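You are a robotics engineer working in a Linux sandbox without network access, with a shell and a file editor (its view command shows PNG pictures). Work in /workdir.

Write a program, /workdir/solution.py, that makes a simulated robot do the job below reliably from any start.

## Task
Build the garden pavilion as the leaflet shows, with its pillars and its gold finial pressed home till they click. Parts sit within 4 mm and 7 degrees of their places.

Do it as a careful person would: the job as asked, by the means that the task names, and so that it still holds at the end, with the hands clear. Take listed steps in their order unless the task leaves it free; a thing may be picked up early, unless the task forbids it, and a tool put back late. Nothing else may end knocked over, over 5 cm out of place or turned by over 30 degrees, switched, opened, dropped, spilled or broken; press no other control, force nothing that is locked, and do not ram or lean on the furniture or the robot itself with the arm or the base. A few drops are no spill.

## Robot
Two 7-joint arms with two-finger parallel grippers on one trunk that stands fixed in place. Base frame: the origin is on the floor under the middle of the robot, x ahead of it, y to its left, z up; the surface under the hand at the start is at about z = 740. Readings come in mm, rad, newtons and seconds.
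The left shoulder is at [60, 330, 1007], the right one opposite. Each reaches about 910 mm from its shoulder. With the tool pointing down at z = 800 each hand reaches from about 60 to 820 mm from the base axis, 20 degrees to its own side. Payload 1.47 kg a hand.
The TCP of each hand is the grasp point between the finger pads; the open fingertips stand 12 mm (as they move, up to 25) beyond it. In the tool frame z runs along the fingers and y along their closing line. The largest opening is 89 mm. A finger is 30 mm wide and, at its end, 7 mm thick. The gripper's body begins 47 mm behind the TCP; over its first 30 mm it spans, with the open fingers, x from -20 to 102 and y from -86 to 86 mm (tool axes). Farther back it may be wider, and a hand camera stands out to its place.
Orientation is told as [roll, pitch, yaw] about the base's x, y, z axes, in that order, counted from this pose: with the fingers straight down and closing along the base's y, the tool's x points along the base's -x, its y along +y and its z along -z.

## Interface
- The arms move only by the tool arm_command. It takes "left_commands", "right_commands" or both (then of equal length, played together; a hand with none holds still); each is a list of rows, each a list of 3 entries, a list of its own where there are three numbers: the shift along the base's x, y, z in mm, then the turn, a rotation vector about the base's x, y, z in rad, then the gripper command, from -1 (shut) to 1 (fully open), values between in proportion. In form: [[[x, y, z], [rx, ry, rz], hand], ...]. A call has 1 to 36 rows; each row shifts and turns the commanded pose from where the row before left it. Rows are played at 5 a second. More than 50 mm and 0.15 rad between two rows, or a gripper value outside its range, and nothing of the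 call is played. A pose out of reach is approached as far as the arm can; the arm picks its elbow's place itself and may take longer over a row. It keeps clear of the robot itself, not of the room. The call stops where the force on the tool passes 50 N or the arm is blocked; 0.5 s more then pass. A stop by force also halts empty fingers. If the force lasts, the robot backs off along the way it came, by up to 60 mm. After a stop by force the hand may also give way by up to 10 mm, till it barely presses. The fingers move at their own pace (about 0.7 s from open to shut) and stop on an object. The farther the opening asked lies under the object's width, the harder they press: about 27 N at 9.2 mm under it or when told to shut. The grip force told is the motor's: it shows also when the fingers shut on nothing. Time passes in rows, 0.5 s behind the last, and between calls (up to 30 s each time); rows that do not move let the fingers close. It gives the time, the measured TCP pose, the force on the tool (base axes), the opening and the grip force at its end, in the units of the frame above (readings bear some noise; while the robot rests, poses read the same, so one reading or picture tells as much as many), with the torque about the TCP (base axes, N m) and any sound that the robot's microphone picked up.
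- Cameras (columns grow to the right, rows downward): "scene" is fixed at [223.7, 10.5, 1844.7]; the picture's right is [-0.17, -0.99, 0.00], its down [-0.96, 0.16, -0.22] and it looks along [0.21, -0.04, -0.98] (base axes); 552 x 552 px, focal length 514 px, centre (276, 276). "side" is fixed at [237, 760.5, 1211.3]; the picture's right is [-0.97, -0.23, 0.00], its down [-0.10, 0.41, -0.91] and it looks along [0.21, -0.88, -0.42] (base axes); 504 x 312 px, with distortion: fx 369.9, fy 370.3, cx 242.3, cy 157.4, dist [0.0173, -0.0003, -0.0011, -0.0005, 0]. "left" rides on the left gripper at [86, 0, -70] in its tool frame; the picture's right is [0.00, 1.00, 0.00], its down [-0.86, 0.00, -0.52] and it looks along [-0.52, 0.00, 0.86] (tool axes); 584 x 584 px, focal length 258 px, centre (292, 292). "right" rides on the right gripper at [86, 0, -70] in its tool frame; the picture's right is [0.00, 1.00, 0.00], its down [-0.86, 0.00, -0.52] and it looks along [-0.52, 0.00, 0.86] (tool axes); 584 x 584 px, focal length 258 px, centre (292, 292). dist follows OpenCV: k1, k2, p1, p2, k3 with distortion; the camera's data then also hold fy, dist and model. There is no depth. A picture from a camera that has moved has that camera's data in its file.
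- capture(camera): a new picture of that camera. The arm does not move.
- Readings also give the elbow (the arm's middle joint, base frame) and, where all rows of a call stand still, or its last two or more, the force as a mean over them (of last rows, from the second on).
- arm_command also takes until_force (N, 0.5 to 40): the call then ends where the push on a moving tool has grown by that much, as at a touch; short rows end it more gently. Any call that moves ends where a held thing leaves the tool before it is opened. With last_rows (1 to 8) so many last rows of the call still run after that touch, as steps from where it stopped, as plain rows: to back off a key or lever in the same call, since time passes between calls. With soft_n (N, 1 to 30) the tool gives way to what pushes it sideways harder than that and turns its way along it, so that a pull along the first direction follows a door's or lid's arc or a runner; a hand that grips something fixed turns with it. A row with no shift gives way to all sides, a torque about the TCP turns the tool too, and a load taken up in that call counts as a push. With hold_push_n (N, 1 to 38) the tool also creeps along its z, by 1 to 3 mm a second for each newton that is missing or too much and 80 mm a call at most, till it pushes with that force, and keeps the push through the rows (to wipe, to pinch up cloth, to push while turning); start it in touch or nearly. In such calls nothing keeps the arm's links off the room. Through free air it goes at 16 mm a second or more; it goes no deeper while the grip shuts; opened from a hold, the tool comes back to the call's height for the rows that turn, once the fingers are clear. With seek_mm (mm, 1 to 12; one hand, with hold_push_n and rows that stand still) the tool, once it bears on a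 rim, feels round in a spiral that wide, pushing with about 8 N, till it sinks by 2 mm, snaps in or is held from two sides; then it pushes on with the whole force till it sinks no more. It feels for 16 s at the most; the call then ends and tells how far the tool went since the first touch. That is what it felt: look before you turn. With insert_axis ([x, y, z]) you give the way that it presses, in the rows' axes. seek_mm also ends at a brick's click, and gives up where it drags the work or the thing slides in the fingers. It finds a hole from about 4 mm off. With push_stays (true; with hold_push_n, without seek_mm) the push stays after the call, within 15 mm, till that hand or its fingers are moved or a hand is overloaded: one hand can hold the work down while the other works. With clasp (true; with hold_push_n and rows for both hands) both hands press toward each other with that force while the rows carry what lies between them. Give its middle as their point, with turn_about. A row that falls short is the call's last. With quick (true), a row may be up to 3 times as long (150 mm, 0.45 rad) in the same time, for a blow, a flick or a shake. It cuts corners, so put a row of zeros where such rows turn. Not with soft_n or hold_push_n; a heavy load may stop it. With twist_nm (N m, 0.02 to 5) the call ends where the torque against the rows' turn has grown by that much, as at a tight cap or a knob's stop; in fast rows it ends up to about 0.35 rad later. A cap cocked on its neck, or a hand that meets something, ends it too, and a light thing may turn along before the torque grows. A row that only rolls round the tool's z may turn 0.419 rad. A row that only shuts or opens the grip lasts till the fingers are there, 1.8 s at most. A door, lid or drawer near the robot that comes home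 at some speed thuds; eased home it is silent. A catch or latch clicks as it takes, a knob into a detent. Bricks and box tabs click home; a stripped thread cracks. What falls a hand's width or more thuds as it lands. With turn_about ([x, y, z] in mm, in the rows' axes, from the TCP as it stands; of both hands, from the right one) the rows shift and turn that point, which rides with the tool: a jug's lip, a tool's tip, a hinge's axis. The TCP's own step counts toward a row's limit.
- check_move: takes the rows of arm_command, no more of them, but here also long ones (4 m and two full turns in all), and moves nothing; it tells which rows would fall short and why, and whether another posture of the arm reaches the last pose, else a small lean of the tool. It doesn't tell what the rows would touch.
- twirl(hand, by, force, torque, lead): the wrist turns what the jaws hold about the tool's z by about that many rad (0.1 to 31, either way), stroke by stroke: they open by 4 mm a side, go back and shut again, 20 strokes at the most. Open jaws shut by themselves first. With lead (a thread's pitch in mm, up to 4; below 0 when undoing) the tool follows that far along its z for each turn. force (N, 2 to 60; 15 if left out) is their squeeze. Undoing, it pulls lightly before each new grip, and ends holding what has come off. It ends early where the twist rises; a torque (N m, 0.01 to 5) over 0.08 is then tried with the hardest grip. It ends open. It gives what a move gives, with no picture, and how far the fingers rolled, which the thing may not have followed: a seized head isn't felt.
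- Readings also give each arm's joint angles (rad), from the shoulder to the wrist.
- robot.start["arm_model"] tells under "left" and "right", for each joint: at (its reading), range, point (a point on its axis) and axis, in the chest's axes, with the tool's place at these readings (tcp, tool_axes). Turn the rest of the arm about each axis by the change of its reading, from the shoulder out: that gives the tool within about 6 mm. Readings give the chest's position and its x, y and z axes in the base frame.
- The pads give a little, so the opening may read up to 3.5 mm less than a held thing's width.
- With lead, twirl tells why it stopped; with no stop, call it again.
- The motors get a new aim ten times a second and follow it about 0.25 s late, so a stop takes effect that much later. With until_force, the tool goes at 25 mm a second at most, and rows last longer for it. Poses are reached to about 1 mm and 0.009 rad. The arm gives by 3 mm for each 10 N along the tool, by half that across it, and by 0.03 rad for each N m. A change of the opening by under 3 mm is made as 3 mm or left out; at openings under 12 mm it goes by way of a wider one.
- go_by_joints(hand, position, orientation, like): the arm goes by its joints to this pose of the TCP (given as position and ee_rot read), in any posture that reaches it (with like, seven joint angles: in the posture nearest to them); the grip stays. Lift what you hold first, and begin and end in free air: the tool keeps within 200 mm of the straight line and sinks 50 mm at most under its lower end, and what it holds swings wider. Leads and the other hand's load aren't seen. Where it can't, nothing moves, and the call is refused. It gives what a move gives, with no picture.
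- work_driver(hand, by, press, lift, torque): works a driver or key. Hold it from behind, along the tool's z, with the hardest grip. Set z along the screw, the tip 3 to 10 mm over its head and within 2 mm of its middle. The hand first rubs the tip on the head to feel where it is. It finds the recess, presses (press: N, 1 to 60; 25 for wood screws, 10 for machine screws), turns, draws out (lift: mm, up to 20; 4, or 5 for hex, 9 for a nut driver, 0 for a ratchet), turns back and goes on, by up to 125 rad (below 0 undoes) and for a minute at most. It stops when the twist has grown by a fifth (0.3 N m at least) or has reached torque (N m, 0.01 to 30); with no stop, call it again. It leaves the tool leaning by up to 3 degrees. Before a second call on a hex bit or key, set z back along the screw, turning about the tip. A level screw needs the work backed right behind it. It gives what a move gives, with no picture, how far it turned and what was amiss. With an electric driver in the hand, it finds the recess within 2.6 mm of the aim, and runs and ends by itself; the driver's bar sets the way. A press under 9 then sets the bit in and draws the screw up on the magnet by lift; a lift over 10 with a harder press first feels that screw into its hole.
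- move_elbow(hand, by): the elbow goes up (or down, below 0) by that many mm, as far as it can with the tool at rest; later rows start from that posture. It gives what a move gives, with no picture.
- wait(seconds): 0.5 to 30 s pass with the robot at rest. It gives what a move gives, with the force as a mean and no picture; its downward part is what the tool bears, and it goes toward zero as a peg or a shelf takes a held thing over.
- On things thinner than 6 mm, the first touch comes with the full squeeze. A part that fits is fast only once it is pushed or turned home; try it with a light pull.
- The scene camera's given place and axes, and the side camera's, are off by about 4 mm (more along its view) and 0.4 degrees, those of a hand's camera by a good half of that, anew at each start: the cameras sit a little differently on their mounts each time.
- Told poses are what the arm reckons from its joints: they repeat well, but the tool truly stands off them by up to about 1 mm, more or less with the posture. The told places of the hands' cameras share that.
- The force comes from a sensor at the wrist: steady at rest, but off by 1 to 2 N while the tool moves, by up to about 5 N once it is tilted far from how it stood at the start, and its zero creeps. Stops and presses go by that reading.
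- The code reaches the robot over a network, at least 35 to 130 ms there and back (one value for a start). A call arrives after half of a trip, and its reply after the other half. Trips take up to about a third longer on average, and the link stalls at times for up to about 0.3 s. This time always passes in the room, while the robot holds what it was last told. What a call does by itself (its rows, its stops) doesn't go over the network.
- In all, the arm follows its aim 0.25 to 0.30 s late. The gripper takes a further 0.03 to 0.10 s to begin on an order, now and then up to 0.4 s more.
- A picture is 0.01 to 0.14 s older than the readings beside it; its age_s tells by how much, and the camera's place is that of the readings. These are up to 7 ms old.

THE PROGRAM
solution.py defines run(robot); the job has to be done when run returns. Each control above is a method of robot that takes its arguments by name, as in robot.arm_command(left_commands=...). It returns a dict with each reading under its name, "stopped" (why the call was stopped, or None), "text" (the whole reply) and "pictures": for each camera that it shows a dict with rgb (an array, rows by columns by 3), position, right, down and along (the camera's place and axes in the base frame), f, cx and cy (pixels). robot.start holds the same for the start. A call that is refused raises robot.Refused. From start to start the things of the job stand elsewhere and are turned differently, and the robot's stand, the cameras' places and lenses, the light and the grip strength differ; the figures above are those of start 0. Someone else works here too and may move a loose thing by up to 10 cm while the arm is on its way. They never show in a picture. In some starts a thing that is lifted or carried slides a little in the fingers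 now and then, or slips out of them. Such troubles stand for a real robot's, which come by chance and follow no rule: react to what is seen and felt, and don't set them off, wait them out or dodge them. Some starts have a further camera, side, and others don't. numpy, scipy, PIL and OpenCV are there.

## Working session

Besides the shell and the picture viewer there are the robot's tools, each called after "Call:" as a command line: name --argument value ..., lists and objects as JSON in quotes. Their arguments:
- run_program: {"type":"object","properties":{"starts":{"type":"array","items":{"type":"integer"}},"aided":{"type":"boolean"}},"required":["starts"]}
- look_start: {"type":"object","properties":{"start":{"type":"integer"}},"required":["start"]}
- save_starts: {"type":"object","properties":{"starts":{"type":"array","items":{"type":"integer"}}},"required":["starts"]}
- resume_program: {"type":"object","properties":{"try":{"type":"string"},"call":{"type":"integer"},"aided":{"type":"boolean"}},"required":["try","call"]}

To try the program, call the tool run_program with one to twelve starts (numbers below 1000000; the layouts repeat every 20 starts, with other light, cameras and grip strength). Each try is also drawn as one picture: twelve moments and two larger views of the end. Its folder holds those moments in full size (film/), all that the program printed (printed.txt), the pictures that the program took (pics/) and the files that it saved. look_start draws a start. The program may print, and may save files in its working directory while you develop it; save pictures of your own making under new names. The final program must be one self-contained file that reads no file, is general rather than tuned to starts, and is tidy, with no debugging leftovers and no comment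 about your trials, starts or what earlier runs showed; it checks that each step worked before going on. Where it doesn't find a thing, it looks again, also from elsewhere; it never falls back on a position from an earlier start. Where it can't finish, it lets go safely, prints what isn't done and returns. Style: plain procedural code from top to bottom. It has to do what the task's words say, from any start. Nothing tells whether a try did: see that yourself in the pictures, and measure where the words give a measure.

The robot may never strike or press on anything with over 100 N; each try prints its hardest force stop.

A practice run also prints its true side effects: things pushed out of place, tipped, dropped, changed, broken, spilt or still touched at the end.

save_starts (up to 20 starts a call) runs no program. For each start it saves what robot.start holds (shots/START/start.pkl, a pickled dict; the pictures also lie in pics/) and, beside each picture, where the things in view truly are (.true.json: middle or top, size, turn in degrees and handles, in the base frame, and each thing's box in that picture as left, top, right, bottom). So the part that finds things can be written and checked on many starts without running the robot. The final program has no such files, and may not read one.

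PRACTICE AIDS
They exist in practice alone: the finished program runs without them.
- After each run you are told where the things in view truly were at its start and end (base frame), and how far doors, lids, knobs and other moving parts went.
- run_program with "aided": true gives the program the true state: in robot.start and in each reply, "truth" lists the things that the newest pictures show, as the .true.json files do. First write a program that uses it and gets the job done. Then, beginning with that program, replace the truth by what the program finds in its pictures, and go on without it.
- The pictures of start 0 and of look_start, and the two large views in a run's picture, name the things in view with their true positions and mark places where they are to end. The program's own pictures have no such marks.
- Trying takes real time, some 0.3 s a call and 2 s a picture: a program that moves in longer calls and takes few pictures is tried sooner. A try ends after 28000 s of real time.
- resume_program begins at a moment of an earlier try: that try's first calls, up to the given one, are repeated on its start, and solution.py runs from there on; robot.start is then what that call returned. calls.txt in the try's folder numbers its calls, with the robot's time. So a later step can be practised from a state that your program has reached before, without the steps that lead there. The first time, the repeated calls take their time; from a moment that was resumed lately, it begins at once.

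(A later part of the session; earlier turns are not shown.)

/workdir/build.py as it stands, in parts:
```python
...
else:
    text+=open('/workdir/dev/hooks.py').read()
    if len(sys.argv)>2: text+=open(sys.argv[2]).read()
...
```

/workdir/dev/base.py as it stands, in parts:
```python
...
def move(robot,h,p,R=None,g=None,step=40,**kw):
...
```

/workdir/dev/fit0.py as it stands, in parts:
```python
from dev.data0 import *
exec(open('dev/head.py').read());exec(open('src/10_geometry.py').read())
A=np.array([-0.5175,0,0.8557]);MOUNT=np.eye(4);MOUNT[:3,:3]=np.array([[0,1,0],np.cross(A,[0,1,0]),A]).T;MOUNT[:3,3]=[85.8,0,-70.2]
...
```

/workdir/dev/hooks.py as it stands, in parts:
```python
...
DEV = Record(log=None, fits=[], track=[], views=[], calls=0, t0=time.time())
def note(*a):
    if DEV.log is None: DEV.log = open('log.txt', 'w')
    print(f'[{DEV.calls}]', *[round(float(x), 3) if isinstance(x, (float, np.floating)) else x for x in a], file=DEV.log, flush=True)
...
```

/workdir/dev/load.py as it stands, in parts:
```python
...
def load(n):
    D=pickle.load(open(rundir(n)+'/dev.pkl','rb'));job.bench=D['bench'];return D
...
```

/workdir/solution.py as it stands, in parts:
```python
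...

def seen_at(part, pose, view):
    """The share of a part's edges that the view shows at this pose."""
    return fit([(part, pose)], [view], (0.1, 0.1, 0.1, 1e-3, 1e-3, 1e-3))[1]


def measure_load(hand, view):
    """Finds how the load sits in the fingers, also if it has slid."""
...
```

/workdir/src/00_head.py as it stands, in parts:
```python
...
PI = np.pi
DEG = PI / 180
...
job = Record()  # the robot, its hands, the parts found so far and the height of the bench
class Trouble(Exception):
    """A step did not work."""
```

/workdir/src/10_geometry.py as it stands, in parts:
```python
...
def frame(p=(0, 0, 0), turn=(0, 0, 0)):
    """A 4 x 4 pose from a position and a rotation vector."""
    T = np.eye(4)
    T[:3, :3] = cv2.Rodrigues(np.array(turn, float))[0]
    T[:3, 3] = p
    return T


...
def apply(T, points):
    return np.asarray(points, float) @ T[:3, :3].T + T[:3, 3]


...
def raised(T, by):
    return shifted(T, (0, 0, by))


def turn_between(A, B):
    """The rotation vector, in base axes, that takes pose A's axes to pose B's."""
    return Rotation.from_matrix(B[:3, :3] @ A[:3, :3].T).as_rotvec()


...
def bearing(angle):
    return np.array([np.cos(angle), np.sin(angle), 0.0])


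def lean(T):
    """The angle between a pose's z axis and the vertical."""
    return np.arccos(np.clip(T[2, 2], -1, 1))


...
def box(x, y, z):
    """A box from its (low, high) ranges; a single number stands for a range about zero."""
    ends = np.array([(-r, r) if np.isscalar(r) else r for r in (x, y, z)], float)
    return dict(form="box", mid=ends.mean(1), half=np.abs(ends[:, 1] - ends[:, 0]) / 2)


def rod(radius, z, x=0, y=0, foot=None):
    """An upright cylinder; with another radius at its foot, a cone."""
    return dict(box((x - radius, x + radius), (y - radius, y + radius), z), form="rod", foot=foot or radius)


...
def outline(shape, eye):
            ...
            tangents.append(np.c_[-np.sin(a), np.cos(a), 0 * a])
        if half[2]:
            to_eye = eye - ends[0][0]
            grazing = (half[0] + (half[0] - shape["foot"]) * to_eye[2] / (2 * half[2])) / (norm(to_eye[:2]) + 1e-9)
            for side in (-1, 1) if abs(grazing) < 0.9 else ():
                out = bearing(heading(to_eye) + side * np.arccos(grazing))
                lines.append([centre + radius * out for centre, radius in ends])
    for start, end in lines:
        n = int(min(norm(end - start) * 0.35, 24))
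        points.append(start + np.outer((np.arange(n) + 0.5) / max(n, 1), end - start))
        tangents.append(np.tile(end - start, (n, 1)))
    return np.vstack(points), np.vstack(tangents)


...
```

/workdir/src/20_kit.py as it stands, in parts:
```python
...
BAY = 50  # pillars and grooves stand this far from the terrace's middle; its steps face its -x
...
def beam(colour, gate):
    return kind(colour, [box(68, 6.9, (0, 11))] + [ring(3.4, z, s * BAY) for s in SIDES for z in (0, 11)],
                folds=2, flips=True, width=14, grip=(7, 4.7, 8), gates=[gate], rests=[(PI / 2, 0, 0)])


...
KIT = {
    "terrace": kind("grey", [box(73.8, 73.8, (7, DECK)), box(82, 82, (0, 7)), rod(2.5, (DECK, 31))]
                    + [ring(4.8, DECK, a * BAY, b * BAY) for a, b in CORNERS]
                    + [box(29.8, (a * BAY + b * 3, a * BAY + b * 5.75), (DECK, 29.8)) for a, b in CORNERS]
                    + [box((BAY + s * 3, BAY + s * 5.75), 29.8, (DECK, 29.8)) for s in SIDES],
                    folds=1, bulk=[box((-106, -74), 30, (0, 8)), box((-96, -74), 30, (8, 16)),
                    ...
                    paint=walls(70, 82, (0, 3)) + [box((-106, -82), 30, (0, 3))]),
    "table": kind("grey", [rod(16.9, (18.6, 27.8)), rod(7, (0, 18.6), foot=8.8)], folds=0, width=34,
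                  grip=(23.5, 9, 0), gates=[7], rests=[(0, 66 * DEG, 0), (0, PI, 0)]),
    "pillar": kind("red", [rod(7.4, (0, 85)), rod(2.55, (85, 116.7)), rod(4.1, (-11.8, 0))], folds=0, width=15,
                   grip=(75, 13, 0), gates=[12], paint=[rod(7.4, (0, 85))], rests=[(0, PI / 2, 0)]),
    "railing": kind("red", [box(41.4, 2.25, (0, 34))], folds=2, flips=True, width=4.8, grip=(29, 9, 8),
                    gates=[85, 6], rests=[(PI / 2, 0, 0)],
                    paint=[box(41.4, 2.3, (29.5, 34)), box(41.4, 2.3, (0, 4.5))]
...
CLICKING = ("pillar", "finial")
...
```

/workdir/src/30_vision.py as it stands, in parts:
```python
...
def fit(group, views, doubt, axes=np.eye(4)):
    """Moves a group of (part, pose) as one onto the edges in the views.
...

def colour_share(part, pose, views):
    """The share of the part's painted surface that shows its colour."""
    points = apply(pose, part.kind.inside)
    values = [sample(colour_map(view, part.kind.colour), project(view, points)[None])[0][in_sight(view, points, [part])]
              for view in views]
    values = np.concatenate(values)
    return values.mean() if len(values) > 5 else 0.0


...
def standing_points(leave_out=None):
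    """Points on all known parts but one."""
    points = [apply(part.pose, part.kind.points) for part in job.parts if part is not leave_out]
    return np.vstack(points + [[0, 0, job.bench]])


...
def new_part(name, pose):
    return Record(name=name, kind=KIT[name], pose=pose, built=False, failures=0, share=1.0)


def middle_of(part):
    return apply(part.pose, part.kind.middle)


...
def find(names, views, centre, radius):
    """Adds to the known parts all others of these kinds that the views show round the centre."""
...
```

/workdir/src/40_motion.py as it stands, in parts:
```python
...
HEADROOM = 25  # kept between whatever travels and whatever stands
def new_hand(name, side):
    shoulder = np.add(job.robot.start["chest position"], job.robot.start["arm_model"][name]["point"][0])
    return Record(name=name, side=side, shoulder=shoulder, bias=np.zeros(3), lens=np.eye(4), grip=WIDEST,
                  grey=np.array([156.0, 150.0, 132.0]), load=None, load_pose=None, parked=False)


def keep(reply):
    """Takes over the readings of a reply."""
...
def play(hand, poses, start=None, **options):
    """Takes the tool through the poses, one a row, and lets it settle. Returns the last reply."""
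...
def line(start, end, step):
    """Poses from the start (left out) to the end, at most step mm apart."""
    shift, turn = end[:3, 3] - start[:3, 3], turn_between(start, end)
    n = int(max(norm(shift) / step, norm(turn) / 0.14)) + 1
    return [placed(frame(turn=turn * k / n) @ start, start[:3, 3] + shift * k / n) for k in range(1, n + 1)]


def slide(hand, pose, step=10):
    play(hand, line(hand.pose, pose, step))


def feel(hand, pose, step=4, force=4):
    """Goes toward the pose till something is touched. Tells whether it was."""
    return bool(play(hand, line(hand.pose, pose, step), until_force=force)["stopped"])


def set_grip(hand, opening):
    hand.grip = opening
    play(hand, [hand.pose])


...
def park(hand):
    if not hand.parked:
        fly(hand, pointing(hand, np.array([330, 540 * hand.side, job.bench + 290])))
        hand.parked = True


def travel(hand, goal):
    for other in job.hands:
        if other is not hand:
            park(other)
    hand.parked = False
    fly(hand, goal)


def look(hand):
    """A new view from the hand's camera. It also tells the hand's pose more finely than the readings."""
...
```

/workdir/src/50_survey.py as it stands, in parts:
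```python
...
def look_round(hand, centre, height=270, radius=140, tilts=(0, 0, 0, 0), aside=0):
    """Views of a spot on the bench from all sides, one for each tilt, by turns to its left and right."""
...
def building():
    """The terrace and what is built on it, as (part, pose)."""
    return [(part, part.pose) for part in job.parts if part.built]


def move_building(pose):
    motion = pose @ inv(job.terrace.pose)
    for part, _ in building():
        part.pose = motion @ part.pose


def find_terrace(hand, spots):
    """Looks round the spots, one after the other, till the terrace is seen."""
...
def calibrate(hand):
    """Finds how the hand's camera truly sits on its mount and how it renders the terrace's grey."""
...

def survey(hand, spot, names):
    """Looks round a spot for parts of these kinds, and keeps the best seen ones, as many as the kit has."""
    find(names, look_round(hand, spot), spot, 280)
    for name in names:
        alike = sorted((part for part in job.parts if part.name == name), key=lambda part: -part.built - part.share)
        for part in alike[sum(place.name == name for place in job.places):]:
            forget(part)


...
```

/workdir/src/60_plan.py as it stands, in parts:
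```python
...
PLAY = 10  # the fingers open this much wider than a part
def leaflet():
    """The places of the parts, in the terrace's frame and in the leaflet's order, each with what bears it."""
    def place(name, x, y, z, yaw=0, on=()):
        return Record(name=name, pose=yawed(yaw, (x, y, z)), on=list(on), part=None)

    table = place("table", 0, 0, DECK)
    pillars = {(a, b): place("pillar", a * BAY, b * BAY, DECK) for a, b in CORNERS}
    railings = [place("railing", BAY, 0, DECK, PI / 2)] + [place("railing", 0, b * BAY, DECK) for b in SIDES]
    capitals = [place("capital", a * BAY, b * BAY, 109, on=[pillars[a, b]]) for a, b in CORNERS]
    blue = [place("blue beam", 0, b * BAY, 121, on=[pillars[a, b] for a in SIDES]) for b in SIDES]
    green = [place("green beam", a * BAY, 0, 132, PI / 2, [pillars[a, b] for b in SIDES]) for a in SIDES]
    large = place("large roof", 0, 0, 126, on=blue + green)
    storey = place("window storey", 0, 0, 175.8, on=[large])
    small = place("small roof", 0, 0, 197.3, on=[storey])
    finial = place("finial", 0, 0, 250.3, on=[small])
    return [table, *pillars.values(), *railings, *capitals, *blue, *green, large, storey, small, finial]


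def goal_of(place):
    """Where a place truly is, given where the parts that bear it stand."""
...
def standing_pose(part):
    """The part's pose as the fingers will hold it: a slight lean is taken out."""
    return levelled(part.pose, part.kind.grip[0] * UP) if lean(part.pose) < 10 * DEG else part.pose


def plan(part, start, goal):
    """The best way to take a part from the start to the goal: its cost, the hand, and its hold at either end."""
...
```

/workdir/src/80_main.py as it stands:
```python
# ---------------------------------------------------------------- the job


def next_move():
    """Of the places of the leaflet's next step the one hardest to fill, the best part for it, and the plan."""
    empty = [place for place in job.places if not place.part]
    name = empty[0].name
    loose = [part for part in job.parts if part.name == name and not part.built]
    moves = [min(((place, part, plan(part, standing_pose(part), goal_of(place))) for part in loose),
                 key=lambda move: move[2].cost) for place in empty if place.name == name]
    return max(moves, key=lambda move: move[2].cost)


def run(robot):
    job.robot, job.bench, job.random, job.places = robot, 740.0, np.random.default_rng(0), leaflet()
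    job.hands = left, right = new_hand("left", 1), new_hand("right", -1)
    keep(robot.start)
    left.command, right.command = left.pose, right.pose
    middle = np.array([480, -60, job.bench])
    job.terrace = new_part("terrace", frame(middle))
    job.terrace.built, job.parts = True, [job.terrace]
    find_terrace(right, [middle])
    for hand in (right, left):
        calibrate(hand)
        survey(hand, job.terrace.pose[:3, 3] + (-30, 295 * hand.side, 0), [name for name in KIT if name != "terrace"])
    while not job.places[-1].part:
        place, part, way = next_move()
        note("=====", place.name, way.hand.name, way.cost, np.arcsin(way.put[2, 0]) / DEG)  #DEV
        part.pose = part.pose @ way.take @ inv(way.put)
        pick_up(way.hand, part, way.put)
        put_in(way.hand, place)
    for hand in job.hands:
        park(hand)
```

View /workdir/pics/a.png

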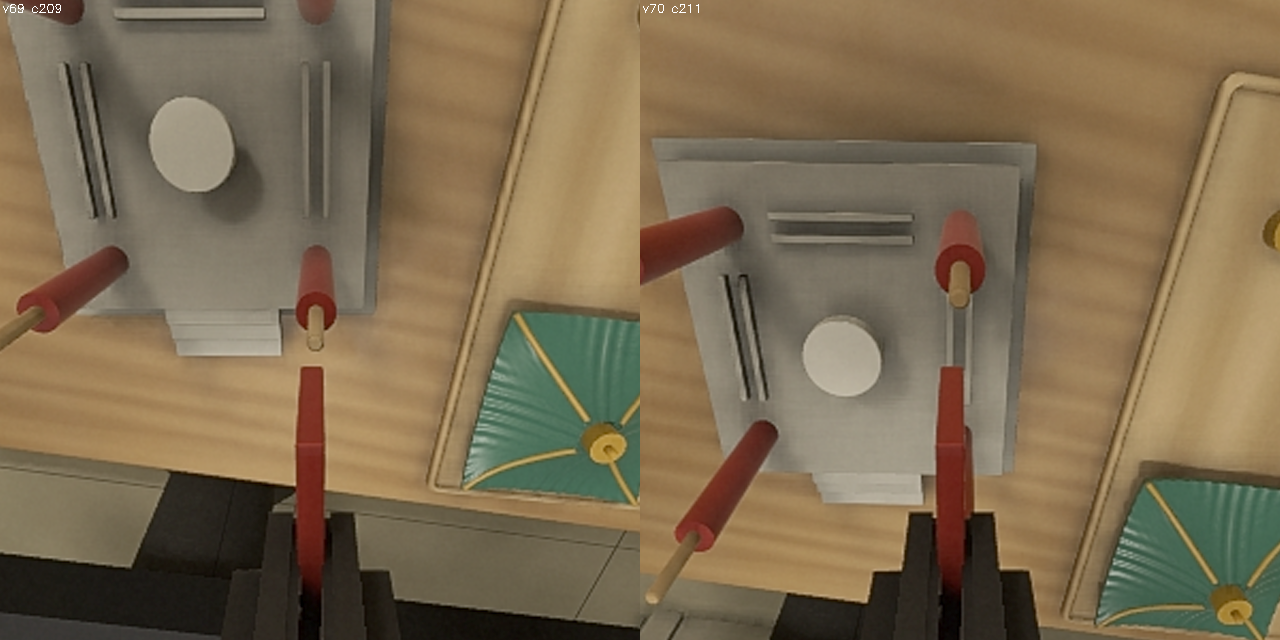

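```bash
cd /workdir && cat > /tmp/tr.py <<'E'
from dev.load import *
D=load(10)
prev=None
for c,h,cmd,before,pic,told in D['track']:
    if c>50 and c<200:
        print(c,'e',(pic[:3,3]-cmd[:3,3]).round(2),(turn_between(cmd,pic)*1000).round(),'step',(cmd[:3,3]-prev[:3,3]).round(1) if prev is not None else '', 'b',(pic[:3,3]-told).round(2))
    prev=cmd
E
cp /tmp/tr.py dev/tr2.py; python3 dev/tr2.py; W=150 ./lg 10 113 137 all | grep -v -e load -e building
```

```text
51 e [-0.23  0.65  0.04] [ 2.  0. -3.] step [-126.2 -138.9  -95.6] b [-0.44  1.15  0.68]
53 e [-0.23  0.   -0.58] [ 2. -3. -5.] step [ 72.1 -29.3 -23.3] b [-0.18  0.83  0.56]
59 e [-0.1   0.31  0.33] [ 3.  1. -5.] step [  49.4 -126.9   75.3] b [-0.04  1.08  0.32]
61 e [-0.28  0.37 -0.1 ] [ 6. -2. -6.] step [ 63.7 -45.7 -61. ] b [-0.28  1.02  0.53]
63 e [ 0.11  0.48 -0.15] [-1.  1.  1.] step [ -0.2  -0.3 -12.3] b [-0.17  1.    0.54]
65 e [ 0.16 -0.    0.14] [-1. -2. -0.] step [-0.5 -0.3 -3.5] b [-0.19  0.81  0.43]
67 e [-0.12 -0.35  0.31] [ 0. -5. -1.] step [ 0.   0.4 -3.5] b [-0.46  1.01  0.4 ]
70 e [0.28 0.09 0.48] [1. 3. 1.] step [ 0.5 -0.   5.8] b [-0.54  0.74  0.66]
72 e [-0.1   0.12  0.7 ] [-3.  0.  1.] step [-1.  -0.1 -3.5] b [-0.18  0.83  0.58]
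77 e [-0.62  0.55 -0.51] [ 1. -0. -2.] step [ 1.1 -0.1 32.4] b [-0.4   0.87  0.17]
79 e [-0.44  0.48  0.24] [ 0.  1. -2.] step [ 57.5 227.7  55.5] b [-0.48  0.96  0.55]
81 e [-0.66 -0.43 -0.05] [ 0.  2. -3.] step [ 67.6 -39.3  19.6] b [-0.38  1.    0.68]
87 e [-0.24  0.37  0.68] [ 3. -1.  4.] step [-216.9 -185.4   22. ] b [-0.2   1.22  0.3 ]
89 e [-0.3  -0.25  0.12] [ 5. -1. -2.] step [ 50.3 -59.7 -54.6] b [-0.59  0.95  0.69]
91 e [0.37 0.19 1.01] [2. 5. 3.] step [ -0.5   0.5 -18. ] b [-0.38  0.8   0.44]
93 e [-0.32 -0.05  0.99] [ 1. -1. -2.] step [-0.6 -0.6 -3.5] b [-0.21  0.89  0.12]
95 e [-0.25  0.17  0.84] [6. 2. 2.] step [ 0.7  0.4 -3.5] b [-0.38  0.92  0.18]
98 e [ 0.04 -0.14  0.79] [2. 2. 4.] step [-0.4  0.4  6.2] b [-0.38  0.94  0.46]
100 e [-0.13  0.45  0.49] [ 1.  7. -1.] step [ 0.1 -0.4 -3.5] b [-0.48  0.84  0.27]
112 e [ 0.88 -0.01  0.31] [-2.  1. -3.] step [-0.5 -0.7 32.7] b [0.1  0.63 0.17]
114 e [-0.06 -0.44 -0.08] [ 2. -1. -5.] step [ 96.2 400.2   1.9] b [-0.65  0.46  0.41]
116 e [-0.13 -0.68  0.3 ] [ 6. -2. -7.] step [ 70.8 -33.7  20.3] b [-0.1   0.68  0.67]
122 e [ 0.97 -0.13  1.28] [ 3. -1. -9.] step [-146.7 -205.4   21.4] b [0.12 1.12 0.74]
124 e [ 1.31 -0.07  1.13] [ 0. -2. -9.] step [ 63.  -45.3 -54.6] b [-0.18  0.79  0.65]
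126 e [ 1.09 -0.21  1.11] [-2.  0. -7.] step [ -1.1  -0.5 -18.3] b [-0.27  0.67  0.32]
137 e [-0.11  0.55  0.55] [ 1.  3. -2.] step [ 1.  -0.5 29. ] b [0.02 1.12 0.78]
139 e [-0.47  0.18  0.43] [ 6.  3. -1.] step [  6.6 303.3   2.1] b [-0.35  1.02  0.5 ]
141 e [-0.32  0.32  0.12] [ 7.  4. -1.] step [77.9  8.  20. ] b [-0.44  0.95  0.26]
147 e [-0.33  0.87 -0.65] [ 5. -0.  3.] step [-246.3 -281.7   21.8] b [0.59 0.68 0.3 ]
149 e [-0.18  0.08 -0.87] [ 6. -1.  0.] step [ 63.9 -45.7 -54.1] b [-0.29  0.83  0.64]
151 e [-0.12  1.06 -0.81] [ 9.  1. -2.] step [ -0.9   0.5 -17.8] b [-0.35  1.36  0.22]
153 e [-0.39  0.72 -0.8 ] [11.  3. -4.] step [-0.2 -0.8 -3.5] b [-0.17  1.06  0.73]
155 e [-0.77  0.53 -1.1 ] [ 7. -3.  3.] step [ 0.3  0.1 -3.5] b [-0.27  0.87  0.34]
158 e [-0.54  1.04 -0.86] [4. 7. 1.] step [-0.1  0.7  6.9] b [-0.41  0.99  0.4 ]
160 e [-0.12  0.78 -1.37] [ 1.  2. -1.] step [-0.  -1.  -3.5] b [-0.1   0.95  0.89]
171 e [-0.5   0.12 -0.55] [-1. -3. -2.] step [-0.1  0.7 32. ] b [-0.1   0.97  0.23]
173 e [-1.09  0.05 -0.71] [ 7. -2. -1.] step [108.9 229.7   1.7] b [-0.12  0.72  0.55]
175 e [-0.66  0.32 -0.37] [5. 1. 1.] step [ 75.5 -22.5  20.7] b [-0.21  1.01  0.44]
181 e [-1.18 -0.19 -0.68] [ 3. -1.  2.] step [-132.1 -244.7   21.7] b [-0.55  0.91  0.53]
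183 e [-0.32 -0.02 -0.48] [ 3. -2.  4.] step [ 63.9 -44.4 -54. ] b [-0.17  1.01  0.35]
185 e [-0.01 -0.55 -0.53] [ 3. -4.  5.] step [ -0.9  -0.3 -19.1] b [-0.14  0.8   0.41]
187 e [-0.6  -0.64  0.17] [ 4. -7.  7.] step [-0.2  0.4 -3.5] b [-0.13  0.62  0.41]
198 e [-0.48  0.77 -0.39] [-2.  3. -8.] step [-0.3 -1.2 32.1] b [-0.1   0.89  0.42]
[113] PLACED pillar 0.861 [-50.12 -50.28 24.55] [-0.07 -0.3 0.55] [-0.02 -0.16 -0.]
[113] ===== pillar left 0.057 -0.0
[114] . l 16 t 181.7 [565.2 320.4 903.7] err [-0.2 -0.3 -0.6] [4. -2. -0.] F [0.4 0.2 0.1] w 24.8 
[115] pick look pillar 0.882 0.691 [634.42 287.48 757.84] [-1.57 0.69 0.2] 0.983
[116] . l 7 t 183.9 [634.7 286.1 924.3] err [-0.6 -0.5 0.1] [4. -2. -1.] F [0.4 0.2 0.2] w 24.8 
[117] pick look pillar 0.862 0.89 [635.49 287.66 756.96] [1.07 0.18 -0.89] 0.771
[118] . l 5 {'until_force': 4} t 185.7 [635.9 286.6 912.9] err [0.4 -0.1 0.3] [-4. 4. -1.] F [0.4 0.4 0.4] w 24.8 
[119] . l 19 {'until_force': 4} t 190.1 [635.8 287.3 843.9] err [0.3 0.6 0.3] [-4. 4. -1.] F [0.5 0.2 0.4] w 24.8 
[120] . l 2 t 191.3 [636.5 286.8 844.] err [0.7 -0.5 0.1] [2. -3. 4.] F [0.3 0.3 0.4] w 14.8 
[121] . l 6 t 193.1 [635.9 286.6 860.4] err [-0.6 -0.2 0.4] [0. 0. 0.] F [0.4 0.2 0.2] w 14.8 
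[122] . l 17 t 197.3 [489.4 81. 946.9] err [0.1 0.2 -0.1] [2. -3. -4.] F [0.6 0.5 0.2] w 14.8 
[124] . l 5 t 199.1 [553.2 36.5 892.2] err [0.6 0.4 -0.1] [-4. -2. 2.] F [0.6 0.3 -0.1] w 14.8 
[125] line up 30.318 1.01
[126] . l 6 {'until_force': 4} t 201.2 [551.7 35.7 874.2] err [-0.1 -0. 0.3] [-4. 1. 4.] F [0.5 0.3 0.] w 14.8 
[127] line up 12.059 0.263
[128] . l 23 {'until_force': 3} t 205.9 [551.5 35.3 851.] err [-0.1 -0.3 5.3] [-2. -1. 1.] F [0.5 0.2 0.6] w 14.8 STOP 20 changed by as much as was as
[128] lowered 12 (0, 0) True 1.259 0.67
[129] . l 2 t 206.9 [551.7 35.2 851.] err [0.2 -0.1 2.] [1. 2. 0.] F [-0.4 0.9 3.5] w 14.8 
[130] . l 2 t 207.9 [551.6 35.2 850.9] err [0.1 -0.1 1.9] [-1. -1. 0.] F [-0.2 0.6 5.9] w 14.8 
[131] . l 2 t 208.9 [551.9 35. 850.8] err [0.4 -0.3 1.9] [1. -2. -0.] F [-1. 1.3 9.1] w 14.8 
[132] . l 2 t 209.9 [552. 34.9 850.8] err [0.5 -0.4 2.] [-0. -4. -1.] F [-0.8 1.1 11.6] w 14.8 
[133] . l 2 t 210.9 [552.3 34.5 850.3] err [0.8 -0.8 1.5] [-3. -8. 0.] F [-0.6 0.7 13.9] w 14.8 
[134] . l 2 t 212.0 [552.1 35.3 849.7] err [0.6 0. 1.4] [-4. -1. 0.] F [-0.7 0.8 15.] w 14.8 {'heard': 'snap'}
[135] . l 3 t 213.2 [551.6 35.4 849.5] err [0.1 0.1 -0.2] [0. 4. 0.] F [0.3 0.3 0.3] w 14.8 
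[136] . l 2 t 214.4 [551.6 35.4 849.6] err [0. 0. 0.1] [0. 0. 0.] F [0.5 0.2 0.] w 24.8 
[137] . l 7 t 216.4 [551.1 35.4 901.8] err [-0.5 0. 0.2] [0. 0. 0.] F [0.5 0.3 0.] w 24.8 
```

```bash
cd /workdir && python3 - <<'E'
import re
def sub(f,a,b,n=1):
    s=open(f).read(); assert s.count(a)>=1,(f,a); open(f,'w').write(s.replace(a,b))
g='src/10_geometry.py'
sub(g,"n = int(min(norm(end - start) * 0.35, 24))","n = int(min(norm(end - start) * max(0.35, 110 / norm(eye - (start + end) / 2)), 24))")
k='src/20_kit.py'
sub(k,"box(41.4, 2.25, (0, 34))], folds=2, flips=True, width=4.8","box(41.5, 2.45, (0, 34))], folds=2, flips=True, width=5")
sub(k,"gates=[85, 6]","gates=[86, 6]")
sub(k,"[rod(7.4, (0, 85)), rod(2.55, (85, 116.7)), rod(4.1, (-11.8, 0))]","[rod(7.45, (0, 86)), rod(2.5, (86, 117.5)), rod(4.1, (-11.8, 0))]")
sub(k,"rod(16.9, (18.6, 27.8))","rod(17, (18.6, 27.8))")
sub(k,"box(68, 6.9, (0, 11))","box(68, 7, (0, 11))")
p='src/60_plan.py'
for a,b in (("BAY, 109,","BAY, 110,"),("BAY, 121,","BAY, 122,"),("0, 132,","0, 133,"),("0, 126,","0, 127,"),("175.8","176.8"),("197.3","198.3"),("250.3","251.3")): sub(p,a,b)
E
cat > src/70_handle.py <<'E'
# ---------------------------------------------------------------- taking and putting

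NUDGES = [(0, 0), (0, 0)] + [r * bearing(k * PI / 2)[:2] for r in (0.8, 1.6) for k in (0, 2, 1, 3)] + [(2.5, 0), (-2.5, 0)]


def overhead(pose):
    """The pose with the same axes from which the camera looks straight at where the fingers would be."""
    return pose @ frame((-78, 0, -60))


def pick_up(hand, part, hold):
    """Measures the part afresh, grips it and lifts it clear."""
    kind, views = part.kind, []
    hand.grip = kind.width + PLAY
    for vantage, doubt in ((overhead, (2, 2, 0.7, 0.01, 0.01, 0.02)), (np.copy, (0.5, 0.5, 1, 0.01, 0.01, 0.01))):
        travel(hand, vantage(standing_pose(part) @ hold))
        views.append(look(hand))
        pose, _ = fit([(part, part.pose)], views, doubt)
        share, colour = seen_at(part, pose, views[-1]), colour_share(part, pose, views[-1:])
        note("pick look", part.name, share, colour, pose[:3, 3], pose[:3, 3] - part.pose[:3, 3], lean(pose) / DEG)  #DEV
        if share < 0.55 or colour < 0.45:
            lose(part)
            raise Trouble(f"the {part.name} is no longer where it was")
        part.pose = pose
    grasp = standing_pose(part) @ hold
    if feel(hand, raised(grasp, hand.pose[2, 3] - grasp[2, 3] - 12)) or feel(hand, grasp):
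        if hand.pose[2, 3] > grasp[2, 3] + 1.5:
            raise Trouble(f"the fingers met something on their way to the {part.name}")
    set_grip(hand, 0)
    if abs(hand.opening - kind.width) > 2.5:
        set_grip(hand, max(kind.width, hand.opening) + PLAY)
        raise Trouble(f"the fingers did not get hold of the {part.name}")
    held = inv(hand.pose) @ standing_pose(part)
    hand.load, hand.load_pose, hand.gripped_pose = part, held, held
    measure_load(hand, look(hand))  #DEV
    slide(hand, raised(hand.pose, 16), 4)


def measure_load(hand, view):
    """Finds how the load sits in the fingers, also if it has slid."""
    group = [(hand.load, view.tool @ hand.gripped_pose)]
    pose, share = fit(group, [view], (0.3, 1, 0.3, 0.012, 0.012, 0.02), view.tool)
    slid, slid_share = fit(group, [view], (2.5, 0.7, 2.5, 0.01, 0.06, 0.01), view.tool)
    d = lambda T: np.r_[apply(inv(view.tool) @ T, hand.load.kind.middle) - apply(hand.gripped_pose, hand.load.kind.middle), turn_between(hand.gripped_pose, inv(view.tool) @ T) / DEG]  #DEV
    note("  load", share, d(pose), "wide", slid_share, d(slid))  #DEV
    hand.load_pose = view.load_pose = inv(view.tool) @ pose
    return share


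def sight(hand, place, views):
    """Adds a view, and measures the load, the building and the parts that bear the place."""
    view = look(hand)
    if hand.load:
        measure_load(hand, view)
    pose, share = fit(building(), [view], (2, 2, 1, 0.002, 0.002, 0.008))
    note("  building", share, pose[:3, 3] - job.terrace.pose[:3, 3], turn_between(job.terrace.pose, pose) * 1000)  #DEV
    if share < 0.5:
        raise Trouble("the pavilion is not where it was")
    motion = pose @ inv(job.terrace.pose)
    move_building(pose)
    for earlier in views:
        earlier.camera, earlier.tool = motion @ earlier.camera, motion @ earlier.tool
    views[1:] = [view]
    for under in place.on if hand.load else ():
        part = under.part
        before = part.pose  #DEV
        part.pose, share = fit([(part, part.pose)], views, (0.3, 0.3, 0.05, 0.002, 0.002, 0.004))
        note("  under", part.name, share, part.pose[:3, 3] - before[:3, 3], (inv(job.terrace.pose) @ part.pose)[:3, 3], lean(part.pose) / DEG)  #DEV


def aim(hand, place, height):
    """The tool's pose that has the load so high above its place."""
    return raised(goal_of(place), height) @ inv(hand.load_pose) @ frame((*hand.nudge, 0))


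def offset(hand, place):
    """How high the load is above its place, and how far its base is off sideways at the most."""
    load, goal = hand.pose @ hand.load_pose, aim(hand, place, 0) @ hand.load_pose
    arm = min(hand.load.kind.radius, BAY) if hand.load.kind.folds else 0
    return load[2, 3] - goal[2, 3], np.hypot(norm(load[:2, 3] - goal[:2, 3]), arm * turn_between(load, goal)[2])


def line_up(hand, place, gate, views):
    """Brings the load just above a gate. The arm only takes small corrections along with a longer step."""
    for _ in range(6):
        sight(hand, place, views)
        height, miss = offset(hand, place)
        note(" line up", height - gate, miss)  #DEV
        if miss < 0.4 and height < gate + 14:
            break
        if height < gate + 6:
            slide(hand, aim(hand, place, gate + 15))
            height = gate + 15
        feel(hand, aim(hand, place, min(gate + 12, height - 3.5)), 2 if height < gate + 20 else 4)


def sink(hand, place, height, force):
    """Lowers the load straight down to a height above its place, or till it is held up. Returns its height."""
    start = raised(hand.pose, -1)
    end = raised(hand.pose, height - offset(hand, place)[0])
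    play(hand, [start] + line(start, end, 1.3), until_force=force)
    note(" lowered", hand.nudge, force, np.array(offset(hand, place)), hand.force)  #DEV
    return offset(hand, place)[0]


def lower(hand, place, views):
    """Threads the load into its place; where it catches, lifts it and tries again a little aside."""
    gates = hand.load.kind.gates
    for gate, stop in zip(gates, [next_gate + 12 for next_gate in gates[1:]] + [-5]):
        proven, through = hand.nudge, max(stop, 0) + 3.5
        for nudge in NUDGES:
            hand.nudge = proven + nudge
            line_up(hand, place, gate, views)
            height = sink(hand, place, stop, 3)
            for force in (6, 10):
                if through < height < gate - 3:
                    height = sink(hand, place, stop, force)
            if height < through:
                break
            sight(hand, place, views)  #DEV
            slide(hand, raised(hand.pose, max(gate - height, 0) + 8), 4)
        else:
            raise Trouble(f"the {place.name} does not go into its place")


def press_home(hand):
    """Presses straight down, step by step, till a click is heard, then eases off. Tells whether it clicked."""
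    start, relaxed, clicked = hand.pose, hand.command, False
    for _ in range(14):
        reply = play(hand, [raised(start, hand.pose[2, 3] - start[2, 3] - 2)])
        clicked = any(sound in str(reply.get("heard")) for sound in ("snap", "click"))
        if clicked or reply["stopped"] or hand.force[2] > 34 or start[2, 3] - hand.pose[2, 3] > 5:
            break
    note("pressed", clicked, hand.force, start[2, 3] - hand.pose[2, 3])  #DEV
    play(hand, line(hand.command, raised(relaxed, hand.pose[2, 3] - start[2, 3]), 6), hand.command)
    return clicked


def let_go(hand):
    part = hand.load
    part.pose, hand.load = hand.pose @ hand.load_pose, None
    set_grip(hand, part.kind.width + PLAY)


def put_in(hand, place):
    part, views, hand.nudge = hand.load, [], np.zeros(2)
    hover = part.kind.gates[0] + HEADROOM
    travel(hand, overhead(aim(hand, place, hover)))
    sight(hand, place, views)
    travel(hand, aim(hand, place, hover))
    lower(hand, place, views)
    if part.name in CLICKING and not press_home(hand):
        note("NO CLICK")  #DEV
    let_go(hand)
    views = []
    slide(hand, raised(hand.pose, hover + 15))
    sight(hand, place, views)
    travel(hand, overhead(raised(hand.pose, -30)))
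    sight(hand, place, views)
    goal = goal_of(place)
    part.pose, share = fit([(part, goal)], views, (1, 1, 1.5, 0.01, 0.01, 0.015))
    note("PLACED", part.name, share, (inv(job.terrace.pose) @ part.pose)[:3, 3], part.pose[:3, 3] - goal[:3, 3], turn_between(goal, part.pose) / DEG)  #DEV
    part.built, place.part = True, part


E
python3 - <<'E'
def sub(f,a,b,n=1):
    s=open(f).read(); assert s.count(a)>=1,(f,a); open(f,'w').write(s.replace(a,b))
import os;os.chdir('/workdir')
sub('src/30_vision.py','def colour_share(','''def seen_at(part, pose, view):
    """The share of a part's edges that the view shows at this pose."""
    return fit([(part, pose)], [view], (0.1, 0.1, 0.1, 1e-3, 1e-3, 1e-3))[1]


def colour_share(''')
s=open('src/50_survey.py').read()
s=s[:s.index('def survey(')]+'''def loose(name):
    return [part for part in job.parts if part.name == name and not part.built]


def wanted(name):
    """How many places for this kind of part are still empty."""
    return sum(place.name == name and not place.part for place in job.places)


def forget(part):
    job.parts = [other for other in job.parts if other is not part]


def lose(part):
    """Forgets a part, and notes where to look for it first."""
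    forget(part)
    job.last_seen[part.name] = middle_of(part)


def survey(hand, spot):
    """Looks round a spot, checks the loose parts known there and finds the missing ones."""
    views = look_round(hand, spot, max(270, standing_points()[:, 2].max() - job.bench + 130))
    for part in job.parts:
        if not part.built and norm((middle_of(part) - spot)[:2]) < 200:
            part.pose, part.share = fit([(part, part.pose)], views, (1.5, 1.5, 1, 0.01, 0.01, 0.02))
            if part.share < 0.55:
                note("gone", part.name, part.share)  #DEV
                lose(part)
    find([name for name in KIT if len(loose(name)) < wanted(name)], views, spot, 280)
    for name in KIT:
        for part in sorted(loose(name), key=lambda part: -part.share)[wanted(name):]:
            forget(part)


def search(name):
    """Looks for a part of this kind, first where it was last seen and then all over the bench."""
    centre = job.terrace.pose[:3, 3]
    spots = [job.last_seen[name]] if name in job.last_seen else []
    spots += [np.array([x, centre[1] + y, job.bench]) for x in (centre[0], 280, 640) for y in (290, -290, 0, 540, -480)]
    for spot in spots:
        if loose(name):
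            return
        note("search", name, spot)  #DEV
        survey(job.hands[int(spot[1] < 0)], spot)
    if not loose(name):
        raise Trouble(f"no {name} is to be seen")


'''
open('src/50_survey.py','w').write(s)
open('src/80_main.py','w').write('''# ---------------------------------------------------------------- the job


def next_move():
    """Of the places of the leaflet's next step the one hardest to fill, the best part for it, and the plan."""
    empty = [place for place in job.places if not place.part]
    name = empty[0].name
    search(name)
    moves = [min(((place, part, plan(part, standing_pose(part), goal_of(place))) for part in loose(name)),
                 key=lambda move: move[2].cost) for place in empty if place.name == name]
    return max(moves, key=lambda move: move[2].cost)


def get_ready(robot):
    job.robot, job.bench, job.random, job.places = robot, 740.0, np.random.default_rng(0), leaflet()
    job.hands = left, right = new_hand("left", 1), new_hand("right", -1)
    keep(robot.start)
    left.command, right.command = left.pose, right.pose
    middle = np.array([480, -60, job.bench])
    job.terrace = new_part("terrace", frame(middle))
    job.terrace.built, job.parts, job.last_seen = True, [job.terrace], {}
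    find_terrace(right, [middle])
    for hand in (right, left):
        calibrate(hand)
        survey(hand, job.terrace.pose[:3, 3] + (-30, 295 * hand.side, 0))


def run(robot):
    get_ready(robot)
    troubles = 0
    while not job.places[-1].part and troubles < 4:
        dev_checkpoint()  #DEV
        try:
            place, part, way = next_move()
            note("=====", place.name, way.hand.name, way.cost, np.arcsin(way.put[2, 0]) / DEG)  #DEV
            part.pose = part.pose @ way.take @ inv(way.put)
            part.failures += 1
            pick_up(way.hand, part, way.put)
            put_in(way.hand, place)
        except Trouble as trouble:
            note("TROUBLE", trouble)  #DEV
            troubles += 1
            for hand in job.hands:
                if hand.load and hand.opening < 2:
                    look(hand)
                    hand.load.pose = hand.pose @ hand.load_pose
                    lose(hand.load)
                    hand.load = None
                if hand.load:
                    return
    for hand in job.hands:
        park(hand)
''')
open('dev/hooks.py','a').write('''def dev_checkpoint():
    os.makedirs('state', exist_ok=True)
    pickle.dump({k: v for k, v in vars(job).items() if k != 'robot'}, open(f'state/{DEV.calls}.pkl', 'wb'))
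''')
open('dev/resume.py','w').write('''# resume.py RUN.START CALL : writes dev/x_resume.py
import sys,glob,base64,zlib,pickle
n=sys.argv[1].split('.');d=glob.glob(f'/workdir/runs/{int(n[0]):03d}_*start'+(n[1] if len(n)>1 else '*'))[0]
S=pickle.load(open(f'{d}/state/{sys.argv[2]}.pkl','rb'))
for p in S['parts']: p.kind=None
b=base64.b64encode(zlib.compress(pickle.dumps(S))).decode()
open('/workdir/dev/x_resume.py','w').write(f"""
import base64, zlib
def get_ready(robot):
    vars(job).update(pickle.loads(zlib.decompress(base64.b64decode('{b}'))))
    job.robot = robot; DEV.calls = {sys.argv[2]}
    for p in job.parts: p.kind = KIT[p.name]
    old = job.places; job.places = leaflet()
    for a, b in zip(job.places, old): a.part = b.part
    keep(robot.start)
""")
print(d)
''')
E
python3 build.py dev; sed -n 195,203p runs/010_start6/calls.txt | cut -c1-200
```

```text
1263 lines
195 295.0 s arm_command
196 296.2 s arm_command
197 297.4 s arm_command
198 299.4 s arm_command
199 299.5 s capture
200 305.3 s arm_command
201 305.3 s capture
202 307.0 s arm_command
203 307.1 s capture
```

Call:
run_program --starts '[6,1,4,9]'

```text
start 6: the program ran to its end; ended at 862 s after 612 calls; force stops 0; side effects: pavilion roof large is still touched; picture: runs/011_start6/film.png
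truly, at the start (base frame, mm): stone terrace middle [497.0, -25.0, 755.0], turned -81.0 degrees; tiny round table middle [397.0, 150.0, 760.0], turned -90.0 degrees; gold capital middle [364.0, 422.0, 746.0], turned 2.0 degrees; gold capital middle [397.0, 308.0, 752.0], turned -90.0 degrees; gold capital middle [397.0, 256.0, 752.0], turned -90.0 degrees; gold capital middle [397.0, 204.0, 752.0], turned -90.0 degrees; lattice railing middle [515.0, 369.0, 763.0], turned 0.0 degrees; lattice railing middle [515.0, 331.0, 763.0], turned 0.0 degrees; lattice railing middle [515.0, 293.0, 763.0], turned 0.0 degrees; blue beam middle [515.0, 255.0, 751.0], turned 0.0 degrees; blue beam middle [515.0, 179.0, 751.0], turned 0.0 degrees; green beam middle [515.0, 217.0, 751.0], turned 0.0 degrees; green beam middle [515.0, 141.0, 751.0], turned 0.0 degrees; large roof middle [554.0, -356.0, 778.0], turned -87.0 degrees; window storey middle [422.0, -352.0, 761.0], turned 23.0 degrees; small roof middle [406.0, -243.0, 776.0], turned -87.0 degrees
truly, at the end (base frame, mm): stone terrace middle [497.0, -25.0, 755.0], turned -81.0 degrees; tiny round table middle [509.0, -23.0, 778.0], turned -97.0 degrees; gold capital middle [550.0, 35.0, 855.0], turned -63.0 degrees; gold capital middle [567.0, -64.0, 855.0], turned -121.0 degrees; gold capital middle [452.0, 18.0, 855.0], turned -133.0 degrees; gold capital middle [468.0, -80.0, 855.0], turned -119.0 degrees; lattice railing middle [501.0, 27.0, 781.0], turned 10.0 degrees; lattice railing middle [518.0, -72.0, 781.0], turned 9.0 degrees; lattice railing middle [558.0, -14.0, 781.0], turned -80.0 degrees; blue beam middle [517.0, -72.0, 866.0], turned 9.0 degrees; blue beam middle [501.0, 26.0, 866.0], turned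 10.0 degrees; green beam middle [558.0, -14.0, 877.0], turned -81.0 degrees; green beam middle [460.0, -31.0, 877.0], turned -81.0 degrees; large roof middle [509.0, -22.0, 940.0], turned -81.0 degrees; window storey middle [422.0, -352.0, 761.0], turned 23.0 degrees; small roof middle [406.0, -243.0, 776.0], turned -87.0 degrees

start 1: the program ran to its end; ended at 889 s after 625 calls; force stops 0; side effects: pavilion roof large is still touched; picture: runs/011_start1/film.png
truly, at the start (base frame, mm): stone terrace middle [551.0, -57.0, 755.0], turned 79.0 degrees; tiny round table middle [402.0, 99.0, 760.0], turned -90.0 degrees; gold capital middle [484.0, 390.0, 746.0], turned -136.0 degrees; gold capital middle [402.0, 257.0, 752.0], turned -90.0 degrees; gold capital middle [402.0, 205.0, 752.0], turned -90.0 degrees; gold capital middle [402.0, 153.0, 752.0], turned -90.0 degrees; lattice railing middle [520.0, 318.0, 763.0], turned 0.0 degrees; lattice railing middle [520.0, 280.0, 763.0], turned 0.0 degrees; lattice railing middle [520.0, 242.0, 763.0], turned 0.0 degrees; blue beam middle [520.0, 204.0, 751.0], turned 0.0 degrees; blue beam middle [520.0, 128.0, 751.0], turned 0.0 degrees; green beam middle [520.0, 166.0, 751.0], turned 0.0 degrees; green beam middle [519.0, 90.0, 751.0], turned 0.0 degrees; large roof middle [578.0, -398.0, 778.0], turned -92.0 degrees; window storey middle [424.0, -415.0, 761.0], turned -92.0 degrees; small roof middle [440.0, -273.0, 776.0], turned -92.0 degrees
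truly, at the end (base frame, mm): stone terrace middle [550.0, -58.0, 755.0], turned 79.0 degrees; tiny round table middle [539.0, -55.0, 778.0], turned -97.0 degrees; gold capital middle [597.0, -16.0, 855.0], turned -153.0 degrees; gold capital middle [579.0, -114.0, 855.0], turned -138.0 degrees; gold capital middle [499.0, 4.0, 855.0], turned -110.0 degrees; gold capital middle [480.0, -95.0, 855.0], turned -109.0 degrees; lattice railing middle [529.0, -104.0, 781.0], turned -11.0 degrees; lattice railing middle [489.0, -46.0, 781.0], turned -101.0 degrees; lattice railing middle [548.0, -6.0, 781.0], turned -11.0 degrees; blue beam middle [529.0, -105.0, 866.0], turned -11.0 degrees; blue beam middle [548.0, -7.0, 866.0], turned -11.0 degrees; green beam middle [489.0, -46.0, 877.0], turned 79.0 degrees; green beam middle [587.0, -64.0, 877.0], turned 79.0 degrees; large roof middle [538.0, -55.0, 942.0], turned -101.0 degrees; window storey middle [424.0, -415.0, 761.0], turned -92.0 degrees; small roof middle [440.0, -273.0, 776.0], turned -92.0 degrees

start 4: the program ran to its end; ended at 587 s after 369 calls; force stops 0; side effects: pavilion capital is still touched; picture: runs/011_start4/film.png
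truly, at the start (base frame, mm): stone terrace middle [512.0, -26.0, 755.0], turned -99.0 degrees; tiny round table middle [397.0, 150.0, 760.0], turned -90.0 degrees; gold capital middle [393.0, 429.0, 746.0], turned 100.0 degrees; gold capital middle [397.0, 308.0, 752.0], turned -90.0 degrees; gold capital middle [397.0, 256.0, 752.0], turned -90.0 degrees; gold capital middle [397.0, 204.0, 752.0], turned -90.0 degrees; lattice railing middle [515.0, 369.0, 763.0], turned 0.0 degrees; lattice railing middle [515.0, 331.0, 763.0], turned 0.0 degrees; lattice railing middle [515.0, 293.0, 763.0], turned 0.0 degrees; blue beam middle [515.0, 255.0, 751.0], turned 0.0 degrees; blue beam middle [515.0, 179.0, 751.0], turned 0.0 degrees; green beam middle [515.0, 217.0, 751.0], turned 0.0 degrees; green beam middle [515.0, 141.0, 751.0], turned 0.0 degrees; large roof middle [615.0, -375.0, 778.0], turned 10.0 degrees; window storey middle [464.0, -356.0, 761.0], turned 25.0 degrees; small roof middle [431.0, -228.0, 776.0], turned -90.0 degrees
truly, at the end (base frame, mm): stone terrace middle [512.0, -26.0, 755.0], turned -99.0 degrees; tiny round table middle [525.0, -28.0, 778.0], turned -95.0 degrees; gold capital middle [393.0, 429.0, 746.0], turned 100.0 degrees; gold capital middle [542.0, -64.0, 935.0], turned -129.0 degrees; gold capital middle [467.0, -69.0, 855.0], turned -136.0 degrees; gold capital middle [420.0, 150.0, 752.0], turned -91.0 degrees; lattice railing middle [532.0, 22.0, 781.0], turned -8.0 degrees; lattice railing middle [573.0, -36.0, 781.0], turned -99.0 degrees; lattice railing middle [518.0, -77.0, 781.0], turned -9.0 degrees; blue beam middle [515.0, 255.0, 751.0], turned 0.0 degrees; blue beam middle [515.0, 179.0, 751.0], turned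 0.0 degrees; green beam middle [515.0, 217.0, 751.0], turned 0.0 degrees; green beam middle [515.0, 141.0, 751.0], turned 0.0 degrees; large roof middle [615.0, -375.0, 778.0], turned 10.0 degrees; window storey middle [464.0, -356.0, 761.0], turned 25.0 degrees; small roof middle [431.0, -228.0, 776.0], turned -90.0 degrees

start 9: the program crashed; ended at 811 s after 572 calls; force stops 0; side effects: pavilion capital is still touched; picture: runs/011_start9/film.png
truly, at the start (base frame, mm): stone terrace middle [469.0, -74.0, 755.0], turned -88.0 degrees; tiny round table middle [297.0, 100.0, 760.0], turned -90.0 degrees; gold capital middle [337.0, 452.0, 746.0], turned -149.0 degrees; gold capital middle [297.0, 258.0, 752.0], turned -90.0 degrees; gold capital middle [297.0, 206.0, 752.0], turned -90.0 degrees; gold capital middle [297.0, 154.0, 752.0], turned -90.0 degrees; lattice railing middle [415.0, 319.0, 763.0], turned 0.0 degrees; lattice railing middle [415.0, 281.0, 763.0], turned 0.0 degrees; lattice railing middle [415.0, 243.0, 763.0], turned 0.0 degrees; blue beam middle [415.0, 205.0, 751.0], turned 0.0 degrees; blue beam middle [415.0, 129.0, 751.0], turned 0.0 degrees; green beam middle [415.0, 167.0, 751.0], turned 0.0 degrees; green beam middle [415.0, 91.0, 751.0], turned 0.0 degrees; large roof middle [520.0, -412.0, 778.0], turned -92.0 degrees; window storey middle [317.0, -432.0, 761.0], turned 135.0 degrees; small roof middle [331.0, -278.0, 776.0], turned -90.0 degrees
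truly, at the end (base frame, mm): stone terrace middle [470.0, -74.0, 755.0], turned -88.0 degrees; tiny round table middle [482.0, -74.0, 778.0], turned -89.0 degrees; gold capital middle [440.0, -120.0, 895.0], turned 147.0 degrees; gold capital middle [430.0, -25.0, 855.0], turned -124.0 degrees; gold capital middle [530.0, -22.0, 855.0], turned -127.0 degrees; gold capital middle [534.0, -122.0, 855.0], turned -156.0 degrees; lattice railing middle [484.0, -123.0, 781.0], turned 1.0 degrees; lattice railing middle [532.0, -73.0, 781.0], turned -88.0 degrees; lattice railing middle [481.0, -24.0, 781.0], turned 2.0 degrees; blue beam middle [415.0, 204.0, 751.0], turned 0.0 degrees; blue beam middle [415.0, 128.0, 751.0], turned 0.0 degrees; green beam middle [415.0, 166.0, 751.0], turned 0.0 degrees; green beam middle [415.0, 90.0, 751.0], turned 0.0 degrees; large roof middle [520.0, -412.0, 778.0], turned -92.0 degrees; window storey middle [317.0, -432.0, 761.0], turned 135.0 degrees; small roof middle [331.0, -278.0, 776.0], turned -90.0 degrees
Traceback (most recent call last):
  File "solution.py", line 1261, in run
    try: _run(robot)
         ~~~~^^^^^^^
  File "solution.py", line 1223, in run
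    put_in(way.hand, place)
    ~~~~~~^^^^^^^^^^^^^^^^^
  File "solution.py", line 1170, in put_in
    lower(hand, place, views)
    ~~~~~^^^^^^^^^^^^^^^^^^^^
  File "solution.py", line 1132, in lower
    line_up(hand, place, gate, views)
    ~~~~~~~^^^^^^^^^^^^^^^^^^^^^^^^^^
  File "solution.py", line 1105, in line_up
    sight(hand, place, views)
    ~~~~~^^^^^^^^^^^^^^^^^^^^
  File "solution.py", line 1086, in sight
    part.pose, share = fit([(part, part.pose)], views, (0.3, 0.3, 0.05, 0.002, 0.002, 0.004))
                       ~~~^^^^^^^^^^^^^^^^^^^^^^^^^^^^^^^^^^^^^^^^^^^^^^^^^^^^^^^^^^^^^^^^^^^
  File "solution.py", line 451, in fit
    else np.column_stack(nearest_edges(view, pixels, normals, span)))
                         ~~~~~~~~~~~~~^^^^^^^^^^^^^^^^^^^^^^^^^^^^^
  File "solution.py", line 391, in nearest_edges
    offsets, slope, contrast = edge_profiles(view, pixels, normals, span)
                               ~~~~~~~~~~~~~^^^^^^^^^^^^^^^^^^^^^^^^^^^^^
  File "solution.py", line 386, in edge_profiles
    return offsets[1:-1], norm(light[:, 2:] - light[:, :-2], axis=2), norm(tone[:, 2:] - tone[:, :-2], axis=2)
                          ~~~~^^^^^^^^^^^^^^^^^^^^^^^^^^^^^^^^^^^^^^
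numpy.exceptions.AxisError: axis 2 is out of bounds for array of dimension 2
```

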